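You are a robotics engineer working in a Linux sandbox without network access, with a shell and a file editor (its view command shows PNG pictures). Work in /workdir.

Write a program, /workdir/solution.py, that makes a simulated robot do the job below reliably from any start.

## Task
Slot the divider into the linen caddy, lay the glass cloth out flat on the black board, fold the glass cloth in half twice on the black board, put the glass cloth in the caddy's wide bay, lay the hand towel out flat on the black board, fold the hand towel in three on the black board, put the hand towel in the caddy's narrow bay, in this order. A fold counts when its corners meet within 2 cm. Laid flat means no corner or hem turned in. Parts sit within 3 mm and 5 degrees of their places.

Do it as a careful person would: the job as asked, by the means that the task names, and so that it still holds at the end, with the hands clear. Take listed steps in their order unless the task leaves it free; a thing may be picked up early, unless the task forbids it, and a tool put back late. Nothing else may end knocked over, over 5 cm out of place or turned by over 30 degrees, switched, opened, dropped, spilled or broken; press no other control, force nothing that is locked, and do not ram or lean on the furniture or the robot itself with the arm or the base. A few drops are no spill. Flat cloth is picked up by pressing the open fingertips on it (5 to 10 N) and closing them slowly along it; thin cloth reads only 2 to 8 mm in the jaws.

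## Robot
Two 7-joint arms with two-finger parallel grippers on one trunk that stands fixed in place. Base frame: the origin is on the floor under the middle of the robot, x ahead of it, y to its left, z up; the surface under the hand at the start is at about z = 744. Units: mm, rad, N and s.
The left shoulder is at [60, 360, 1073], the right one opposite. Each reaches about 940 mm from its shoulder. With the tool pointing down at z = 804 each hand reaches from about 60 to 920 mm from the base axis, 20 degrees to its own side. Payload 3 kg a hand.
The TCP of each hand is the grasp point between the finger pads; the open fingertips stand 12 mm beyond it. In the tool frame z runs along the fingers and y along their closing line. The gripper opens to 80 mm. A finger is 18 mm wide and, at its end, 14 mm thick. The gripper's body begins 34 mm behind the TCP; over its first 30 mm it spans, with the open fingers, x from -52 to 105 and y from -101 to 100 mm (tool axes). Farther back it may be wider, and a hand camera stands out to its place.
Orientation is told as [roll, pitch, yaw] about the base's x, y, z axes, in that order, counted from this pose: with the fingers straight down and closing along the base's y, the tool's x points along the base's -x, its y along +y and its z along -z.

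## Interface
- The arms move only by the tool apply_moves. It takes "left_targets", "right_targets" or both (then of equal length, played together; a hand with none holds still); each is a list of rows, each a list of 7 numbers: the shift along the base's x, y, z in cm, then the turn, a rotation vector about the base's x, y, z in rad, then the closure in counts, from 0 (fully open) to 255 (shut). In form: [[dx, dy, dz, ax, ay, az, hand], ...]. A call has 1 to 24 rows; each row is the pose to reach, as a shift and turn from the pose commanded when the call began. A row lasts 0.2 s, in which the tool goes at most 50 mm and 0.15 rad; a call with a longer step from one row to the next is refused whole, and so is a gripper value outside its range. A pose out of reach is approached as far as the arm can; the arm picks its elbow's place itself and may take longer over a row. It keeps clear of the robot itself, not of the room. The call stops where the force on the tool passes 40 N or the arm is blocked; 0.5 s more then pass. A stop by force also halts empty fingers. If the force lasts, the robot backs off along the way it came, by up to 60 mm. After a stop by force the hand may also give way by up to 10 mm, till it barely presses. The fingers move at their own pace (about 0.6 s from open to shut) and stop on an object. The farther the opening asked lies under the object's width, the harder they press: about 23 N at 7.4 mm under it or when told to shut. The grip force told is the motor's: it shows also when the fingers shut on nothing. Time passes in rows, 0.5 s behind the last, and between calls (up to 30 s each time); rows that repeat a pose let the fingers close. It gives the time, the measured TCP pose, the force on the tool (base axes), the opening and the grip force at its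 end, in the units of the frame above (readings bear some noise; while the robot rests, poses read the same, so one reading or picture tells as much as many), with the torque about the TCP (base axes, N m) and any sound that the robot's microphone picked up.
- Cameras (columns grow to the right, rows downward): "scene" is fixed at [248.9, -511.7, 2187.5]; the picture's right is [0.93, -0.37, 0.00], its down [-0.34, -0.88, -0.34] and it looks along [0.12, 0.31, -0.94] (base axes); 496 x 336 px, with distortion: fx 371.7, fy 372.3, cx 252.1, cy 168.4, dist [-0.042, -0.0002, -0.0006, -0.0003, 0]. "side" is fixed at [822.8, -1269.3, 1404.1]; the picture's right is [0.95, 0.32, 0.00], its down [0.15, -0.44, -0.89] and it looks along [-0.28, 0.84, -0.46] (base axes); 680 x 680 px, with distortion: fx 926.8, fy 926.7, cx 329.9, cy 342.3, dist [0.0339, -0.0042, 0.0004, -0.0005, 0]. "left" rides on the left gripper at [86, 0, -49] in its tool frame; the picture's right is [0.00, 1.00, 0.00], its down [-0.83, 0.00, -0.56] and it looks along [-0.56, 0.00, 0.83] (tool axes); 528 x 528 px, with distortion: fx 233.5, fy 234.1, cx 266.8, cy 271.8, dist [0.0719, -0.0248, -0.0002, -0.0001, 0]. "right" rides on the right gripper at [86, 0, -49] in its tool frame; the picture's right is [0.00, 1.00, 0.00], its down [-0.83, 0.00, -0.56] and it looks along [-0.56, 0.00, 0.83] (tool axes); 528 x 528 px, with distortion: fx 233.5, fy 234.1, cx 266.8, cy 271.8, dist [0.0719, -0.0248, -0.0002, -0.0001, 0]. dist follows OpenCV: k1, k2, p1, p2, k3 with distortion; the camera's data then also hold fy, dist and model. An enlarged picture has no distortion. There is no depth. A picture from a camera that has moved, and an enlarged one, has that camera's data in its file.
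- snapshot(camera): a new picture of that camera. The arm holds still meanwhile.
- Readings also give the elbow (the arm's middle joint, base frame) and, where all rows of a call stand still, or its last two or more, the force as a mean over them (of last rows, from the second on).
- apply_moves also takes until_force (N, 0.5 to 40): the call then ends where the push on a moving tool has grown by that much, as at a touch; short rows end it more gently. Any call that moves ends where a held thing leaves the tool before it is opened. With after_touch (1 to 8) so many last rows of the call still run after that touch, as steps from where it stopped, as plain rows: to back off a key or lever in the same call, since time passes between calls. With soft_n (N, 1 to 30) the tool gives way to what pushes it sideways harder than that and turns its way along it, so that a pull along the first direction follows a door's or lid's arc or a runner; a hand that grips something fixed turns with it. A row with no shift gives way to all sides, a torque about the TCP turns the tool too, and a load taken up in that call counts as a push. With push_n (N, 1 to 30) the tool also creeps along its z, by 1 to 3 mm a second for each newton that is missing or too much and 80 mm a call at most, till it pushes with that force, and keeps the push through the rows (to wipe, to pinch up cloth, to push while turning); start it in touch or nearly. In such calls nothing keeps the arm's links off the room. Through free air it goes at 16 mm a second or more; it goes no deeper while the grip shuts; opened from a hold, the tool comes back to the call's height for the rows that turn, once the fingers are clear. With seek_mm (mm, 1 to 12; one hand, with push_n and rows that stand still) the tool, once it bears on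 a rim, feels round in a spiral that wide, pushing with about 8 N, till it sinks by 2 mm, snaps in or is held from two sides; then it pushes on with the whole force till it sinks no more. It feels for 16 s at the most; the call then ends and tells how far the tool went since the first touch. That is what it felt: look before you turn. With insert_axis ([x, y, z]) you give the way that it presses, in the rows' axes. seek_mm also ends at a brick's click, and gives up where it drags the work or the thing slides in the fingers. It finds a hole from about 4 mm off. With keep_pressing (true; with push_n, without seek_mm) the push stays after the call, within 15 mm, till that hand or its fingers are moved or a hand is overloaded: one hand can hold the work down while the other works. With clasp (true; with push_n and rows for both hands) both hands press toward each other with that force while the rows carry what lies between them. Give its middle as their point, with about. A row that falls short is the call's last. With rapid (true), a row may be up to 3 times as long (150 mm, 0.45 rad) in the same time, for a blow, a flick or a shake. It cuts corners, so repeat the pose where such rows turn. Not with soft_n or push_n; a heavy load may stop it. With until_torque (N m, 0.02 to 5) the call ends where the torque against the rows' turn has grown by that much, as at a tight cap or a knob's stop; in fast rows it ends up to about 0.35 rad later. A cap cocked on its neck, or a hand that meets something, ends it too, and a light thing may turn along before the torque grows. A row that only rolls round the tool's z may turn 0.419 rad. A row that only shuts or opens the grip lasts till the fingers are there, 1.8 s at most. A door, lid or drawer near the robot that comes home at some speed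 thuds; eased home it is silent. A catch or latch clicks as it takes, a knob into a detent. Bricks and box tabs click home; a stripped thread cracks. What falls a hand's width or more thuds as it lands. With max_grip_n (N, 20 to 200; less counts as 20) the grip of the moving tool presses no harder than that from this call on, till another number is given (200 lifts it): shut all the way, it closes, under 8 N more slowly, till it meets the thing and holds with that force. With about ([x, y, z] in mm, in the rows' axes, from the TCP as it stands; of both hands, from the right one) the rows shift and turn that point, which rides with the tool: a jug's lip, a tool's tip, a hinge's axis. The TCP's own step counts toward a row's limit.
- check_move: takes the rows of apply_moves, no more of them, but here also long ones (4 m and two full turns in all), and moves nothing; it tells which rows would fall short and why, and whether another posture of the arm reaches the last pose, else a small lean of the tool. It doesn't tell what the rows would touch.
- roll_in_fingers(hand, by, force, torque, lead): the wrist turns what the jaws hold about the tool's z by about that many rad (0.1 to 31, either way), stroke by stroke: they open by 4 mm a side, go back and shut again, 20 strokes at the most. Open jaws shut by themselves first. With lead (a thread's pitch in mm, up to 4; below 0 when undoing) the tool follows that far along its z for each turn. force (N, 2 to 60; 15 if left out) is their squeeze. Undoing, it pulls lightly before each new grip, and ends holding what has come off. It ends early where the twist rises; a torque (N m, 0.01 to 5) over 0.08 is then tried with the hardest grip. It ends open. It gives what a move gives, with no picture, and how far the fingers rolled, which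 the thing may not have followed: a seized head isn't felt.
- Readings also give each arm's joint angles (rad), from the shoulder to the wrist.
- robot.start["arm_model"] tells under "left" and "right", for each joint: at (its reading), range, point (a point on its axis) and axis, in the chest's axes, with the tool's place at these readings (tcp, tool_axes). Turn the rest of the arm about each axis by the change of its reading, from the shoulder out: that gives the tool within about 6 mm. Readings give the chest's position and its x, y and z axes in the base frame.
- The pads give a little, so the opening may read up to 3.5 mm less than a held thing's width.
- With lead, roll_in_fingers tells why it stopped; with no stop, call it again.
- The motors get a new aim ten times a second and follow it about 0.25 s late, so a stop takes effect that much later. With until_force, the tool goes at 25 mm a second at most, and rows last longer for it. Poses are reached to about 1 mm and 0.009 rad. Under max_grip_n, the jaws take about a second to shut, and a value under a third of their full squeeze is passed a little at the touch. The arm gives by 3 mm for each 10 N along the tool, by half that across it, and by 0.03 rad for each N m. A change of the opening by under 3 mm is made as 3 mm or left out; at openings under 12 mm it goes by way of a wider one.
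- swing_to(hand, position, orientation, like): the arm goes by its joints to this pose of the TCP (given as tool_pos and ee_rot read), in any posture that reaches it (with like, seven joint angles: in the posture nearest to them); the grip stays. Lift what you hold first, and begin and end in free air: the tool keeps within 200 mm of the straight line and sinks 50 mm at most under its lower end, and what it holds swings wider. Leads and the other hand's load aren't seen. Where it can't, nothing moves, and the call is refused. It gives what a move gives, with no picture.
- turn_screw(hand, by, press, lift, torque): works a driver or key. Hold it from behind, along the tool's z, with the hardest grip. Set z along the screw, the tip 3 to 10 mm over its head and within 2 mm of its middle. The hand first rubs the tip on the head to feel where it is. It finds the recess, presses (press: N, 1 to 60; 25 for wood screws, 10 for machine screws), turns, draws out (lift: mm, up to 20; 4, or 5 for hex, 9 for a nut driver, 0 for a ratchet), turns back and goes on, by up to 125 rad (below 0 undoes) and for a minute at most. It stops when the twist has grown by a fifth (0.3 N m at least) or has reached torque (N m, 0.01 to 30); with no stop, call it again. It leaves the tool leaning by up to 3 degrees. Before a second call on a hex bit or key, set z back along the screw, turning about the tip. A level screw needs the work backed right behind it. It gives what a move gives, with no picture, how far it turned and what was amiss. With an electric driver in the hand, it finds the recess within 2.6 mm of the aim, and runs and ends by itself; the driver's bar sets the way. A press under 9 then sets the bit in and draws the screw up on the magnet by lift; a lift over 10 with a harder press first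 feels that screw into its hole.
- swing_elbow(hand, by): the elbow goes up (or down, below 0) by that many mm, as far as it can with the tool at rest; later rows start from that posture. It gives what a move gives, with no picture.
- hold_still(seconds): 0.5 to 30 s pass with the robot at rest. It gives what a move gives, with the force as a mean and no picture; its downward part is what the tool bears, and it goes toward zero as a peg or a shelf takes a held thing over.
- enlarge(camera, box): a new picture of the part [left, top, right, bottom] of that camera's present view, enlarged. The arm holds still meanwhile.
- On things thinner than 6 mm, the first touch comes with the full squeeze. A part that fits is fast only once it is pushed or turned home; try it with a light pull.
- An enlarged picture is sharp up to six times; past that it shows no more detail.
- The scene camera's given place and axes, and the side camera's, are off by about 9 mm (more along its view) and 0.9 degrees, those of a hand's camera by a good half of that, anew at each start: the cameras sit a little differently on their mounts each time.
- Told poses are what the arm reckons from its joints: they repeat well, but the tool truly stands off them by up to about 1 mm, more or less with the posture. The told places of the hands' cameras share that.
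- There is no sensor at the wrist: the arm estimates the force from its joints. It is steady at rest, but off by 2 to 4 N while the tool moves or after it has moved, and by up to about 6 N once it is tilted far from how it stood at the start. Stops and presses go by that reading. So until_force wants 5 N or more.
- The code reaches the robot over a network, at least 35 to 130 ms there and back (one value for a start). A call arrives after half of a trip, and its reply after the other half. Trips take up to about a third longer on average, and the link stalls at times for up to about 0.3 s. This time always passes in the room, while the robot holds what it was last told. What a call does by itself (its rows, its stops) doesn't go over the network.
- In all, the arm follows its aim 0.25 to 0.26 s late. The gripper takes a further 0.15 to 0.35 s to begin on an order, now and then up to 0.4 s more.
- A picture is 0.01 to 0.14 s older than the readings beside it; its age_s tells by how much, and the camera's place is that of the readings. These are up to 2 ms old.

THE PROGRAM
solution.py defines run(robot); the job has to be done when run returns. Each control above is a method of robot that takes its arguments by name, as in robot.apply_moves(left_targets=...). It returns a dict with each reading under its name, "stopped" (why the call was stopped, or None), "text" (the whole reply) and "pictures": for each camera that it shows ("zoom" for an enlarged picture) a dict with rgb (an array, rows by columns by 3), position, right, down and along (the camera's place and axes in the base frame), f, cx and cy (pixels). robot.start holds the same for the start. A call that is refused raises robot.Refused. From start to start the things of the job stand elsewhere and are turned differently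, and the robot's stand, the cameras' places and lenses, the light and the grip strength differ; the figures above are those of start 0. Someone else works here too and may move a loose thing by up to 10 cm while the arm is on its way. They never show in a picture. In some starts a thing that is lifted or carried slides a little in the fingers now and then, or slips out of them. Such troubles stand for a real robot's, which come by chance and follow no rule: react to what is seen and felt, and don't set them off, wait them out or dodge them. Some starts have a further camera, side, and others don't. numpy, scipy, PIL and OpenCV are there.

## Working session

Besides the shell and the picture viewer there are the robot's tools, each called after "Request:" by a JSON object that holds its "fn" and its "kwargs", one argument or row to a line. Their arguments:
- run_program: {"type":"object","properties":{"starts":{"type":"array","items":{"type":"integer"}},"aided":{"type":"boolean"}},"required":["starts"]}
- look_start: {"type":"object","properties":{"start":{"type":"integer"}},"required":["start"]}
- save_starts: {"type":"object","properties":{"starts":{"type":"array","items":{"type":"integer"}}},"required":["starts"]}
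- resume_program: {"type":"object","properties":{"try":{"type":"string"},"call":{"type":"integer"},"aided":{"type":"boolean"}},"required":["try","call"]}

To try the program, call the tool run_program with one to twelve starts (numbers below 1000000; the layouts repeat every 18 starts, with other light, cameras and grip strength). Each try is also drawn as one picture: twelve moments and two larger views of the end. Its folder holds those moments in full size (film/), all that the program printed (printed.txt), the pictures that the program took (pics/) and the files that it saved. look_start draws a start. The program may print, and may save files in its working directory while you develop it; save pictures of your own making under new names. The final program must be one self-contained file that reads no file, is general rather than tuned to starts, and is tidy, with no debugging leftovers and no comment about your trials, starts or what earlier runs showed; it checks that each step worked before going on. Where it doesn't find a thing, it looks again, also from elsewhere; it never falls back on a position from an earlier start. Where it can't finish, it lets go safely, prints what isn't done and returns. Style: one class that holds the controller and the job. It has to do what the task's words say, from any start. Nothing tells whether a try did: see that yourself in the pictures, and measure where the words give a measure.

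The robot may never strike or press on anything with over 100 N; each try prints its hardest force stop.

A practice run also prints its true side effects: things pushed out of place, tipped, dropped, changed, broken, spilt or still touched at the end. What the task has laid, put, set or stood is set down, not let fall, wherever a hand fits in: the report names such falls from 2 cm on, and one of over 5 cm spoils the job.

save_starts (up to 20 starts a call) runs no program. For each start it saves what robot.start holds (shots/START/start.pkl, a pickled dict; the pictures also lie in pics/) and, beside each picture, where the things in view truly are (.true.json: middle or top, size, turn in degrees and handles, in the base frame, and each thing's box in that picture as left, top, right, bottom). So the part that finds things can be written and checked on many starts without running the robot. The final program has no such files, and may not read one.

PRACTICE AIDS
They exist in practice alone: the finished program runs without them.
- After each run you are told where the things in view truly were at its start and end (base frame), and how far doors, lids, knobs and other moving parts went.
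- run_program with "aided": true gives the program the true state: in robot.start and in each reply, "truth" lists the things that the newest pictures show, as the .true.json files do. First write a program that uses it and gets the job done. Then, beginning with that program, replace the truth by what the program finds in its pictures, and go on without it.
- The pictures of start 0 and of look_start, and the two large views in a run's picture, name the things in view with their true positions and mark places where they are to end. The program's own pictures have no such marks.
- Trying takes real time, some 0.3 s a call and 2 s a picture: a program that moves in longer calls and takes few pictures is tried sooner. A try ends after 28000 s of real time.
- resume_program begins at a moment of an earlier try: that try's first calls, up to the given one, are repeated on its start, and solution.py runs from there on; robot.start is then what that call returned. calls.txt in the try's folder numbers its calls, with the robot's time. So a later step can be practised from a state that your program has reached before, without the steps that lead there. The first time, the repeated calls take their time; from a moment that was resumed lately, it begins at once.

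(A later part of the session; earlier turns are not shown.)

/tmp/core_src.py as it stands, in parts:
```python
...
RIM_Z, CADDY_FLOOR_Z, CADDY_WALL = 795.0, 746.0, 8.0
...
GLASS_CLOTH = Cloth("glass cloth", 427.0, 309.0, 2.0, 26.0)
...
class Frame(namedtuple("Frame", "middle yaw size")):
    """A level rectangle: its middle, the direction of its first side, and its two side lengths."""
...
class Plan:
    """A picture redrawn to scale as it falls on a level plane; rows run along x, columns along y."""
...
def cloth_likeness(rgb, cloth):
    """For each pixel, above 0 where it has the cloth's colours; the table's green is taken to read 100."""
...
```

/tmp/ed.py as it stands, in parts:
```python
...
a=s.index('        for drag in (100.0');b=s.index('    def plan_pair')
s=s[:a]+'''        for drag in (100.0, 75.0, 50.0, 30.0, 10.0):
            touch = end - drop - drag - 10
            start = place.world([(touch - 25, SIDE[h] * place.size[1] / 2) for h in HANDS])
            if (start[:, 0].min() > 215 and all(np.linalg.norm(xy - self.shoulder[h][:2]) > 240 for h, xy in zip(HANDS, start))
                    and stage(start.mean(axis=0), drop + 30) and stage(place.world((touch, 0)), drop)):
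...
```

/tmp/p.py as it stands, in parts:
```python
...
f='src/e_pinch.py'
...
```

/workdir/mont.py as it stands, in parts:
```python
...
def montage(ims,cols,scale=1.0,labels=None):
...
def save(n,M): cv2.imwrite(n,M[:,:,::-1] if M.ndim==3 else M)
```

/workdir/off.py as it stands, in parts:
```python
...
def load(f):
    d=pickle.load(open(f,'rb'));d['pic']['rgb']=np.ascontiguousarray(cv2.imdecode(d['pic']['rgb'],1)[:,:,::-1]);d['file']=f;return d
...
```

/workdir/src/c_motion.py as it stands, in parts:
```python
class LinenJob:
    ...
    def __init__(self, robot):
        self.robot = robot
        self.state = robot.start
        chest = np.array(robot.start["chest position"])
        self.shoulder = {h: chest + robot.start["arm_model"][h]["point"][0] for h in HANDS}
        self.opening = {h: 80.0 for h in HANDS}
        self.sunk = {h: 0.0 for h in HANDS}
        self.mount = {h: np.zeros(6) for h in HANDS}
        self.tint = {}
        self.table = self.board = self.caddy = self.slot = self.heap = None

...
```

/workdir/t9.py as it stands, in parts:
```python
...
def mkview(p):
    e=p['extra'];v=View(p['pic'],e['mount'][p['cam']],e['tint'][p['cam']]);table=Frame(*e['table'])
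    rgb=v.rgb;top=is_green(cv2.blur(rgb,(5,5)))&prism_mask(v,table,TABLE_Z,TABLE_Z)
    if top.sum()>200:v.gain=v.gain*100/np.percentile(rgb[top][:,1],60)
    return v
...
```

View /workdir/view/a.png

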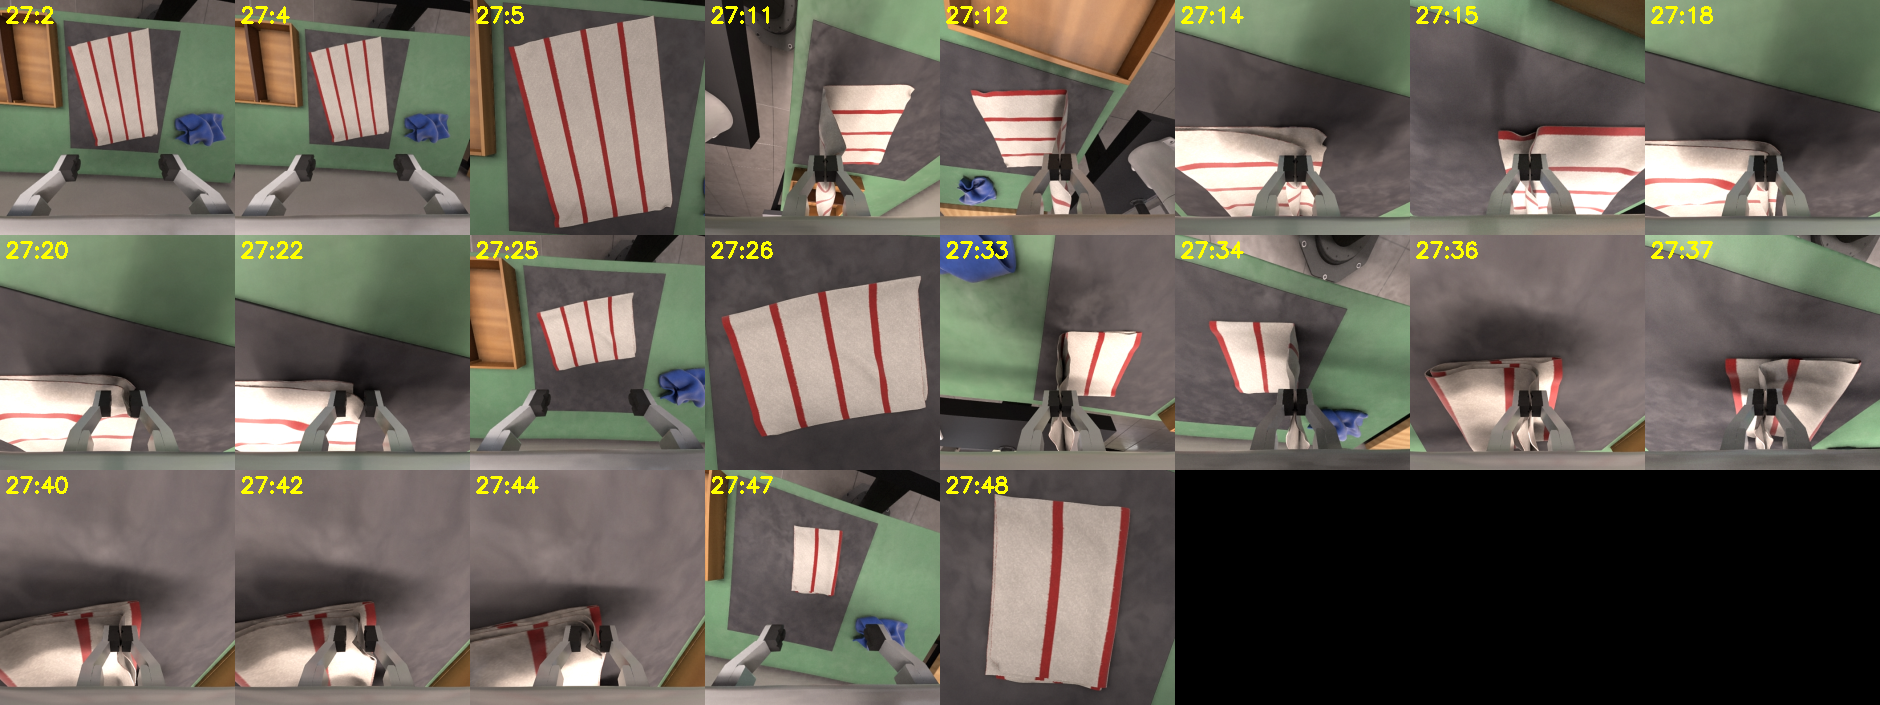

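```bash
cd /workdir && cat src/d_z_divider.py; cat off.py sub.py t8.py t9.py | head -90
```

```text
    # ------------------------------------------------------------------ the divider

    def find_divider(self, hand, view):
        """The divider's outline from straight above, and that view; it is sought in a view first, then all over."""
        for place in [None] + [self.table.world((x, y)) for y in (-400, 0, 400) for x in (120, -120)]:
            if place is not None:
                view = self.look(self.hand_for(place), place, 450.0)
            divider = divider_seen(view, self.table, self.caddy, RIM_Z - 20)
            for _ in range(4):
                if divider is None or self.needed_lean(hand, at_height(divider.middle, RIM_Z)) is None:
                    break
                aim, view = divider.middle, self.look_along(hand, divider)
                divider = divider_seen(view, self.table, self.caddy, RIM_Z)
                self.log("divider", divider)
                if divider and divider.size[0] > 220 and np.all(np.abs(divider.local(aim)) < (35, 20)):
                    return divider, view
        raise Trouble("the divider isn't seen within reach")

    def still_stands(self, hand, divider, looks):
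        """Come down close over the divider; False if it has been moved meanwhile."""
        self.go([{hand: self.above(hand, divider, RIM_Z + 42, self.pose(hand).yaw)}], 70.0)
        seen, support = fit_box(self.picture(hand), divider, (10.0, 4.0), looks)
        self.log("close look", divider.local(seen.middle), support.tolist())
        return support[1].max() >= 4 and abs(divider.local(seen.middle)[1]) < 3

    def holds_divider(self, hand, width=DIVIDER_SIZE[1]):
        return self.opening[hand] == 0 and -4.5 < self.width(hand) - width < 3

    def in_caddy(self, divider):
        return self.caddy.outside(divider.world([(x, 0) for x in np.linspace(-130, 130, 9)])).min() < 0

    def lift_clear(self, hand):
        self.move([{hand: Pose(at_height(self.tcp(hand), RIM_Z + DIVIDER_HEIGHT + 10))}], 30.0)

    def take_divider(self, hand, divider, heights):
        """Close the jaws across the divider at ever lower heights till they hold it, and lift it."""
        for z in heights:
            grasp = self.above(hand, divider, z, self.pose(hand).yaw)._replace(opening=divider.size[1] + 28)
            if self.move([{hand: grasp}], 15.0):
                break
            self.grip([hand], [divider.size[1] + 8, 0.0])
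            self.log("gripped", self.width(hand), self.state[hand + "_finger_force"], self.force(hand))
            if self.holds_divider(hand, divider.size[1]):
                break
            self.grip([hand], [grasp.opening])
        self.lift_clear(hand)
        return self.holds_divider(hand, divider.size[1])

    def pick_up_fallen(self, hand, divider):
        """Take up a divider that is on its side or askew in the caddy; returns the hand that has it then."""
        flat = divider.size[1] > 2.5 * DIVIDER_SIZE[1]
        width, height = (DIVIDER_HEIGHT, DIVIDER_SIZE[1]) if flat else (DIVIDER_SIZE[1], DIVIDER_HEIGHT)
        passes = flat and not self.in_caddy(divider)
        yaw = self.above(hand, divider, RIM_Z).yaw
        spot = Frame(divider.middle - passes * 0.4 * HANDS_APART * heading(yaw), yaw, np.array([DIVIDER_SIZE[0], width]))
        floors = np.linspace(RIM_Z, CADDY_FLOOR_Z + 4 * flat, 3) if self.in_caddy(divider) else [self.level(spot.middle)]
        self.go([{hand: self.above(hand, spot, RIM_Z + 90, yaw)}], 70.0)
        taken = self.take_divider(hand, spot, [floor + max(height - DIVIDER_BITE, FINGERTIP + 1) for floor in floors])
        return self.pass_divider(hand) if taken and passes else hand

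    def pass_divider(self, giver):
        """Pass a divider that is held flat to the other hand, at right angles; returns the hand that has it."""
        def pose(hand, back, opening=None, tilt=np.pi / 4):
            yaw = -SIDE[hand] * np.pi / 2
            lean = lean_toward(heading(0.0) * (tilt if hand == giver else -tilt))
            at = self.shoulder[hand] * (1, 0, 1) + (400, SIDE[hand] * HANDS_APART / 2, -120)
            return Pose(at - back * tool_axes(yaw, lean)[:, 2], yaw, opening, lean)

        taker, edge = OTHER[giver], DIVIDER_HEIGHT / 2 - DIVIDER_BITE
        self.move([{giver: Pose(at_height(self.tcp(giver), TRAVEL_Z))}, {giver: pose(giver, 0, tilt=0.0)}, {giver: pose(giver, 0)}])
        if self.holds_divider(giver, DIVIDER_HEIGHT):
            self.move([{taker: pose(taker, 130, 80.0)}, {taker: pose(taker, edge)}], 30.0)
            self.grip([taker], [20.0, 0.0])
        if not self.holds_divider(taker):
            self.move([{taker: pose(taker, 130, 80.0)}, {taker: self.rest_pose(taker)}])
            return giver
        self.grip([giver], [80.0])
        self.move([{giver: pose(giver, 130)}, {giver: self.rest_pose(giver)}])
        return taker

    def put_divider_down(self, hand):
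        """Set a held divider down on the board, which also levels it."""
        spot = Frame(self.board.world((-90, 45 * SIDE[hand])), self.board.yaw + np.pi / 2, DIVIDER_SIZE)
        over = self.above(hand, spot, RIM_Z + DIVIDER_HEIGHT + 45)._replace(opening=0.0)
        self.move([{hand: Pose(at_height(self.tcp(hand), over.at[2]))}, {hand: over}], 30.0)
        if self.holds(hand):
            drop = DIVIDER_HEIGHT - DIVIDER_BITE - 12 if self.holds_divider(hand) else FINGERTIP
            self.move([{hand: Pose(at_height(self.tcp(hand), BOARD_Z + drop))}], 5.0, until_force=8.0)
        self.grip([hand], [self.width(hand) + 8, min(self.width(hand) + 38, 80.0)])

    def caddy_unmoved(self, hand):
        """Whether the caddy's edges, in both directions, are still seen where they were."""
        view = self.picture(hand)
        view.last_row = PALM_ROW
        fitting = np.zeros(2)
        for pixels, z, axis, sign in box_edges(view, self.caddy, 14.0, CADDY_LOOKS):
            fitting[axis] += len(pixels)
        self.log("hover look", fitting)
        return fitting.min() >= 2

    def lower_divider(self, hand):
        """Dip one end into its slot, slide it against the wall, level the divider and lower it; True once down."""
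        slot = Frame(self.caddy.world((0, self.slot)), self.caddy.yaw, DIVIDER_SIZE)
        yaw = self.above(hand, slot, RIM_Z + 60).yaw
        ahead = heading(yaw)
        wall = slot.middle - (CADDY_SIZE[0] / 2 - CADDY_WALL) * ahead
        heel = np.array([DIVIDER_SIZE[0] / 2, 0.0, DIVIDER_HEIGHT - DIVIDER_BITE - 12])

        def stages(*steps):
            return [{hand: Pose(at_height(wall + play * ahead, z) - tool_axes(yaw, lean_toward(tilt * ahead)) @ heel,
                                yaw, None, lean_toward(tilt * ahead))} for play, z, tilt in steps]

        if (self.move(stages((5, RIM_Z + 32, 0.0), (5, RIM_Z + 20, 0.07))) or not self.caddy_unmoved(hand)
                or self.move(stages((5, RIM_Z, 0.07)), 4.0, until_force=8.0)
                or self.move(stages((-5, RIM_Z, 0.07), (-5, RIM_Z, 0.06), (-4.2, RIM_Z, 0.05), (-4, RIM_Z, 0.035),
                                    (-4, RIM_Z, 0.02), (-4, RIM_Z, 0.0)), 2.5, until_force=12.0)):
            return False
        self.move(stages((-4, RIM_Z - 15, 0.0), (1.5, CADDY_FLOOR_Z + 16, 0.0)), 5.0, until_force=15.0)
        self.grip([hand], [0.0] * 5, push_n=8.0)
        self.log("lowered", self.tcp(hand), self.force(hand))
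        return self.tcp(hand)[2] < CADDY_FLOOR_Z + DIVIDER_HEIGHT

    def is_seated(self, hand, divider):
        """Whether the divider is seen in line with its slot, and its top is felt as low as it can go."""
        ends = self.caddy.local(divider.world([(x * DIVIDER_SIZE[0] / 2, 0) for x in (-1, 1)]))
        if divider.size[1] > 2 * DIVIDER_SIZE[1] or np.abs(ends[:, 1] - self.slot).max() > 7:
            return False
        top = CADDY_FLOOR_Z + DIVIDER_HEIGHT + FINGERTIP
        over = self.above(hand, divider, top + 60)._replace(opening=0.0)
        self.go([{hand: over}], 70.0)
        self.move([{hand: Pose(at_height(over.at, top + 3))}], 5.0, until_force=7.0)
        self.grip([hand], [0.0] * 6, push_n=9.0)
        seated = abs(self.tcp(hand)[2] - top) < 3
        self.log("pressed", self.tcp(hand)[2] - top, self.force(hand), ends[:, 1])
        self.move([{hand: over}])
        return seated

    def fit_divider(self):
        for attempt in range(14):
            view = self.find_caddy()
            self.slot = self.slot or SLOT_OFFSET * slot_side(view, self.caddy)
            hand = self.hand_for(self.caddy.middle)
            divider, view = self.find_divider(hand, view)
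            if self.is_seated(hand, divider):
                return
            if self.in_caddy(divider) or divider.size[1] > 2.5 * DIVIDER_SIZE[1]:
                hand = self.pick_up_fallen(hand, divider)
            else:
                top = DIVIDER_HEIGHT + self.level(divider.middle)
                looks = DIVIDER_LOOKS._replace(top=top)
                divider, support = fit_box(view, divider._replace(size=DIVIDER_SIZE), (25.0, 20.0, 6.0), looks)
                self.log("stands", divider, support.tolist())
                if (support[0].max() >= 2 and support[1].max() >= 8 and self.still_stands(hand, divider, looks)
                        and self.take_divider(hand, divider, [top - DIVIDER_BITE]) and self.lower_divider(hand)):
                    self.grip([hand], [40.0])
            if self.holds(hand):
                self.put_divider_down(hand)
        raise Trouble("the divider would not go into its slot")
import glob,pickle,os,sys,time
import numpy as np,cv2
from mont import *
np.set_printoptions(precision=2,suppress=True,linewidth=200)
for f in sorted(glob.glob('/workdir/src/[a-y]*_*.py')): pass
_src=''.join(open(f).read() for f in sorted(glob.glob('/workdir/src/[a-y]*_*.py')))
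open('/tmp/core_src.py','w').write(_src)
exec(compile(_src,'/tmp/core_src.py','exec'))
def load(f):
    d=pickle.load(open(f,'rb'));d['pic']['rgb']=np.ascontiguousarray(cv2.imdecode(d['pic']['rgb'],1)[:,:,::-1]);d['file']=f;return d
def loadrun(r): return [load(f) for f in sorted(glob.glob(r+'/p*.pkl'))]
def sub(f,a,b,n=1):
    s=open(f).read();assert a in s,(f,a);open(f,'w').write(s.replace(a,b) if n==0 else s.replace(a,b,n))
def rep(f,name,new):
    """replace a def (method or function) by name"""
    import re
    s=open(f).read();m=re.search(r'^( *)def %s\(.*?(?=^\1(?:def |@|# ---|class )|^(?:def|class|#) |\Z)'%name,s,re.S|re.M);assert m,(f,name)
    tail=re.search(r'\n*\Z',m.group(0)).group(0)
    open(f,'w').write(s[:m.start()]+(new.strip('\n')+tail if new.strip() else '')+s[m.end():])
from off import *
class R:
    start=pickle.load(open('shots/0/start.pkl','rb'))
class J(LinenJob):
    out=[]
    def log(s,*a):
        if a[0]=='first fold?':s.out.append('%d/%d:%s,%s,%s'%(a[1],a[2],*['%.1f'%x if x is not None else '-' for x in a[3:]]))
    def dbg(s,*a,**k):pass
def job(c):
    j=J(R());j.board=Frame(np.array(c,float),0.,np.array([520.,440]));j.caddy=Frame(j.board.world((-95,-433)),0.,CADDY_SIZE);j.table=Frame(j.board.world((55,-58)),0.,np.array([690.,1400]));j.slot=23.;return j
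BOARDS=[(525,28),(675,-22),(625,-272),(525,-222),(575,-22),(625,28),(575,-322),(525,-72),(525,-372),(625,-222),(525,-272)]
if __name__=='__main__':
  for c in BOARDS:
    j=job(c)
    for cl in(GLASS_CLOTH,HAND_TOWEL):
        t=time.time();j.out=[];pl=j.plan_place(cl.long,cl.short,True);p=j.plan_first_fold(cl,pl.corners())
        print(c,cl.name[0],pl.middle-c,'%.2f'%pl.yaw,*j.out,'%.1fs'%(time.time()-t))
from off import *
import re
def mkview(p):
    e=p['extra'];v=View(p['pic'],e['mount'][p['cam']],e['tint'][p['cam']]);table=Frame(*e['table'])
    rgb=v.rgb;top=is_green(cv2.blur(rgb,(5,5)))&prism_mask(v,table,TABLE_Z,TABLE_Z)
    if top.sum()>200:v.gain=v.gain*100/np.percentile(rgb[top][:,1],60)
    return v
def cases(pat='runs/012*'):
    for r in sorted(glob.glob(pat)):
        ns=[int(m) for m in re.findall(r'^\[(\d+) \S+ caddy',open(r+'/log.txt').read(),re.M)]
        L=re.findall(r'caddy Frame\(middle=array\(\[ *([-\d.]+) *, *([-\d.]+) *\]\), yaw=np.float64\(([-\d.e]+)',open(r+'/log.txt').read())
        for i,(n,l) in enumerate(zip(ns,L)):
            p=load(r+'/p%04d.pkl'%n);yield r,i,n,p,mkview(p),Frame(np.array(l[:2],float),float(l[2]),CADDY_SIZE)
if __name__=='__main__':
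    ims=[];lab=[]
    for r,i,n,p,v,c in cases():
        k=int(r.split('start')[1])
        if (k,i) not in [(0,1),(1,4),(10,1),(14,1),(15,1),(16,1),(2,1),(2,2),(3,1),(4,1),(5,1),(5,3),(6,1),(8,1)]:continue
        pl=Plan(v,c.middle,200,RIM_Z,400/220);rgb=cv2.GaussianBlur(pl.rgb,(0,0),1)
        l=np.log(rgb+3);a=l[...,0]-l[...,1];b=l[...,1]-l[...,2]
        ins=c.outside(pl.xy)<-20
        f=(a-b);f=f-np.median(f[ins])
        ims+=[np.clip(pl.rgb*170/np.median(pl.rgb[ins][:,0]),0,255).astype(np.uint8),np.clip(100+f*800,0,255).astype(np.uint8)];lab+=['%d:%d'%(k,n),'']
    save('view/a.png',montage(ims,6,1,lab))
```

```bash
cd /workdir && cat > t15.py <<'EOF'
from t9 import *
ims=[];lab=[]
def show(f,cl):
    p=load(f);v=mkview(p);c=Frame(*p['extra']['caddy'])
    pl=Plan(v,c.middle,230,CADDY_FLOOR_Z+5,2.);rgb=cv2.GaussianBlur(pl.rgb,(0,0),.7);l=cloth_likeness(rgb,cl)
    im=np.clip(pl.rgb*1.4,0,255).astype(np.uint8);m=im.copy();m[l>0]=(255,0,255);m[~pl.seen]=0
    ims.extend([im,m]);lab.extend([f[5:-4].replace('_start','/'),''])
for r in('030','031','032','033'):
    fs=sorted(glob.glob('runs/%s_start27/p*.pkl'%r));show(fs[-2],GLASS_CLOTH)
for r in sorted(glob.glob('runs/022*')):
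    fs=sorted(glob.glob(r+'/p*.pkl'));g=[f for f in fs if (lambda p:p['cam']=='right' and p['pic']['position'][1]<p['extra']['caddy'][0][1]+200 and p['pic']['position'][2]>1000 and p['pic']['f']<260 and p['extra']['tint'])(pickle.load(open(f,'rb')))] 
    show(g[-1],GLASS_CLOTH)
save('view/a.png',montage(ims,8,1,lab))
EOF
python3 t15.py; cat exp/e13.py
```

```text
class Exp(Dev):
    sidepics=('fold down','taut','carry');tries=9
    def stow(s,c,o):
      for i in range(2):
        P=Frame.around(o.points);P=P.facing(P.yaw+np.pi/2*np.argmax(P.size));h='right'
        v=(34.,46.)[s.k//2%2];cost,nips,poses,st,way=s.plan_carry(h,P,c.layer*(4 if c is GLASS_CLOTH else 3),s.bay(c),v)
        s.log('stow',v,cost,way,P);s.dbg('pair',nips={h:tuple(nips[h])})
        s.travel(s.over(nips,poses,70))
        if s.pinch(nips,poses,6.,at_height(8*nips[h].closing,25)):
            s.jaws([h]);s.move(st[:2],30.);s.dbg('carry',w=s.width(h));s.move(st[2:3],30.);s.move(st[3:],22.);s.dbg('carry',w=s.width(h));s.let_go([h],10*way)
            s.look(h,s.bay(c).middle,330);s.dbg('stowed');return
        o=s.measure(c,P)[0]
    def main(s):
        s.find_workplace()
        s.fit_divider()
        c=HAND_TOWEL if s.k%2 else GLASS_CLOTH;s.cur=c.name
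        if s.k%2: s.heap=Frame(np.array(s.T['glass cloth']['centre'][:2]),0.,np.array([200.,230]))
        for i in range(3):
            p=s.spread(c);s.tries=3
            if s.fold(c,p):break
        for i in range(3):
            o,C=s.measure(c,p.after);q=s.plan_second_fold(c,C)
            if s.fold(c,q):break
        s.stow(c,s.measure(c,q.after)[0])
        s.travel({})
```

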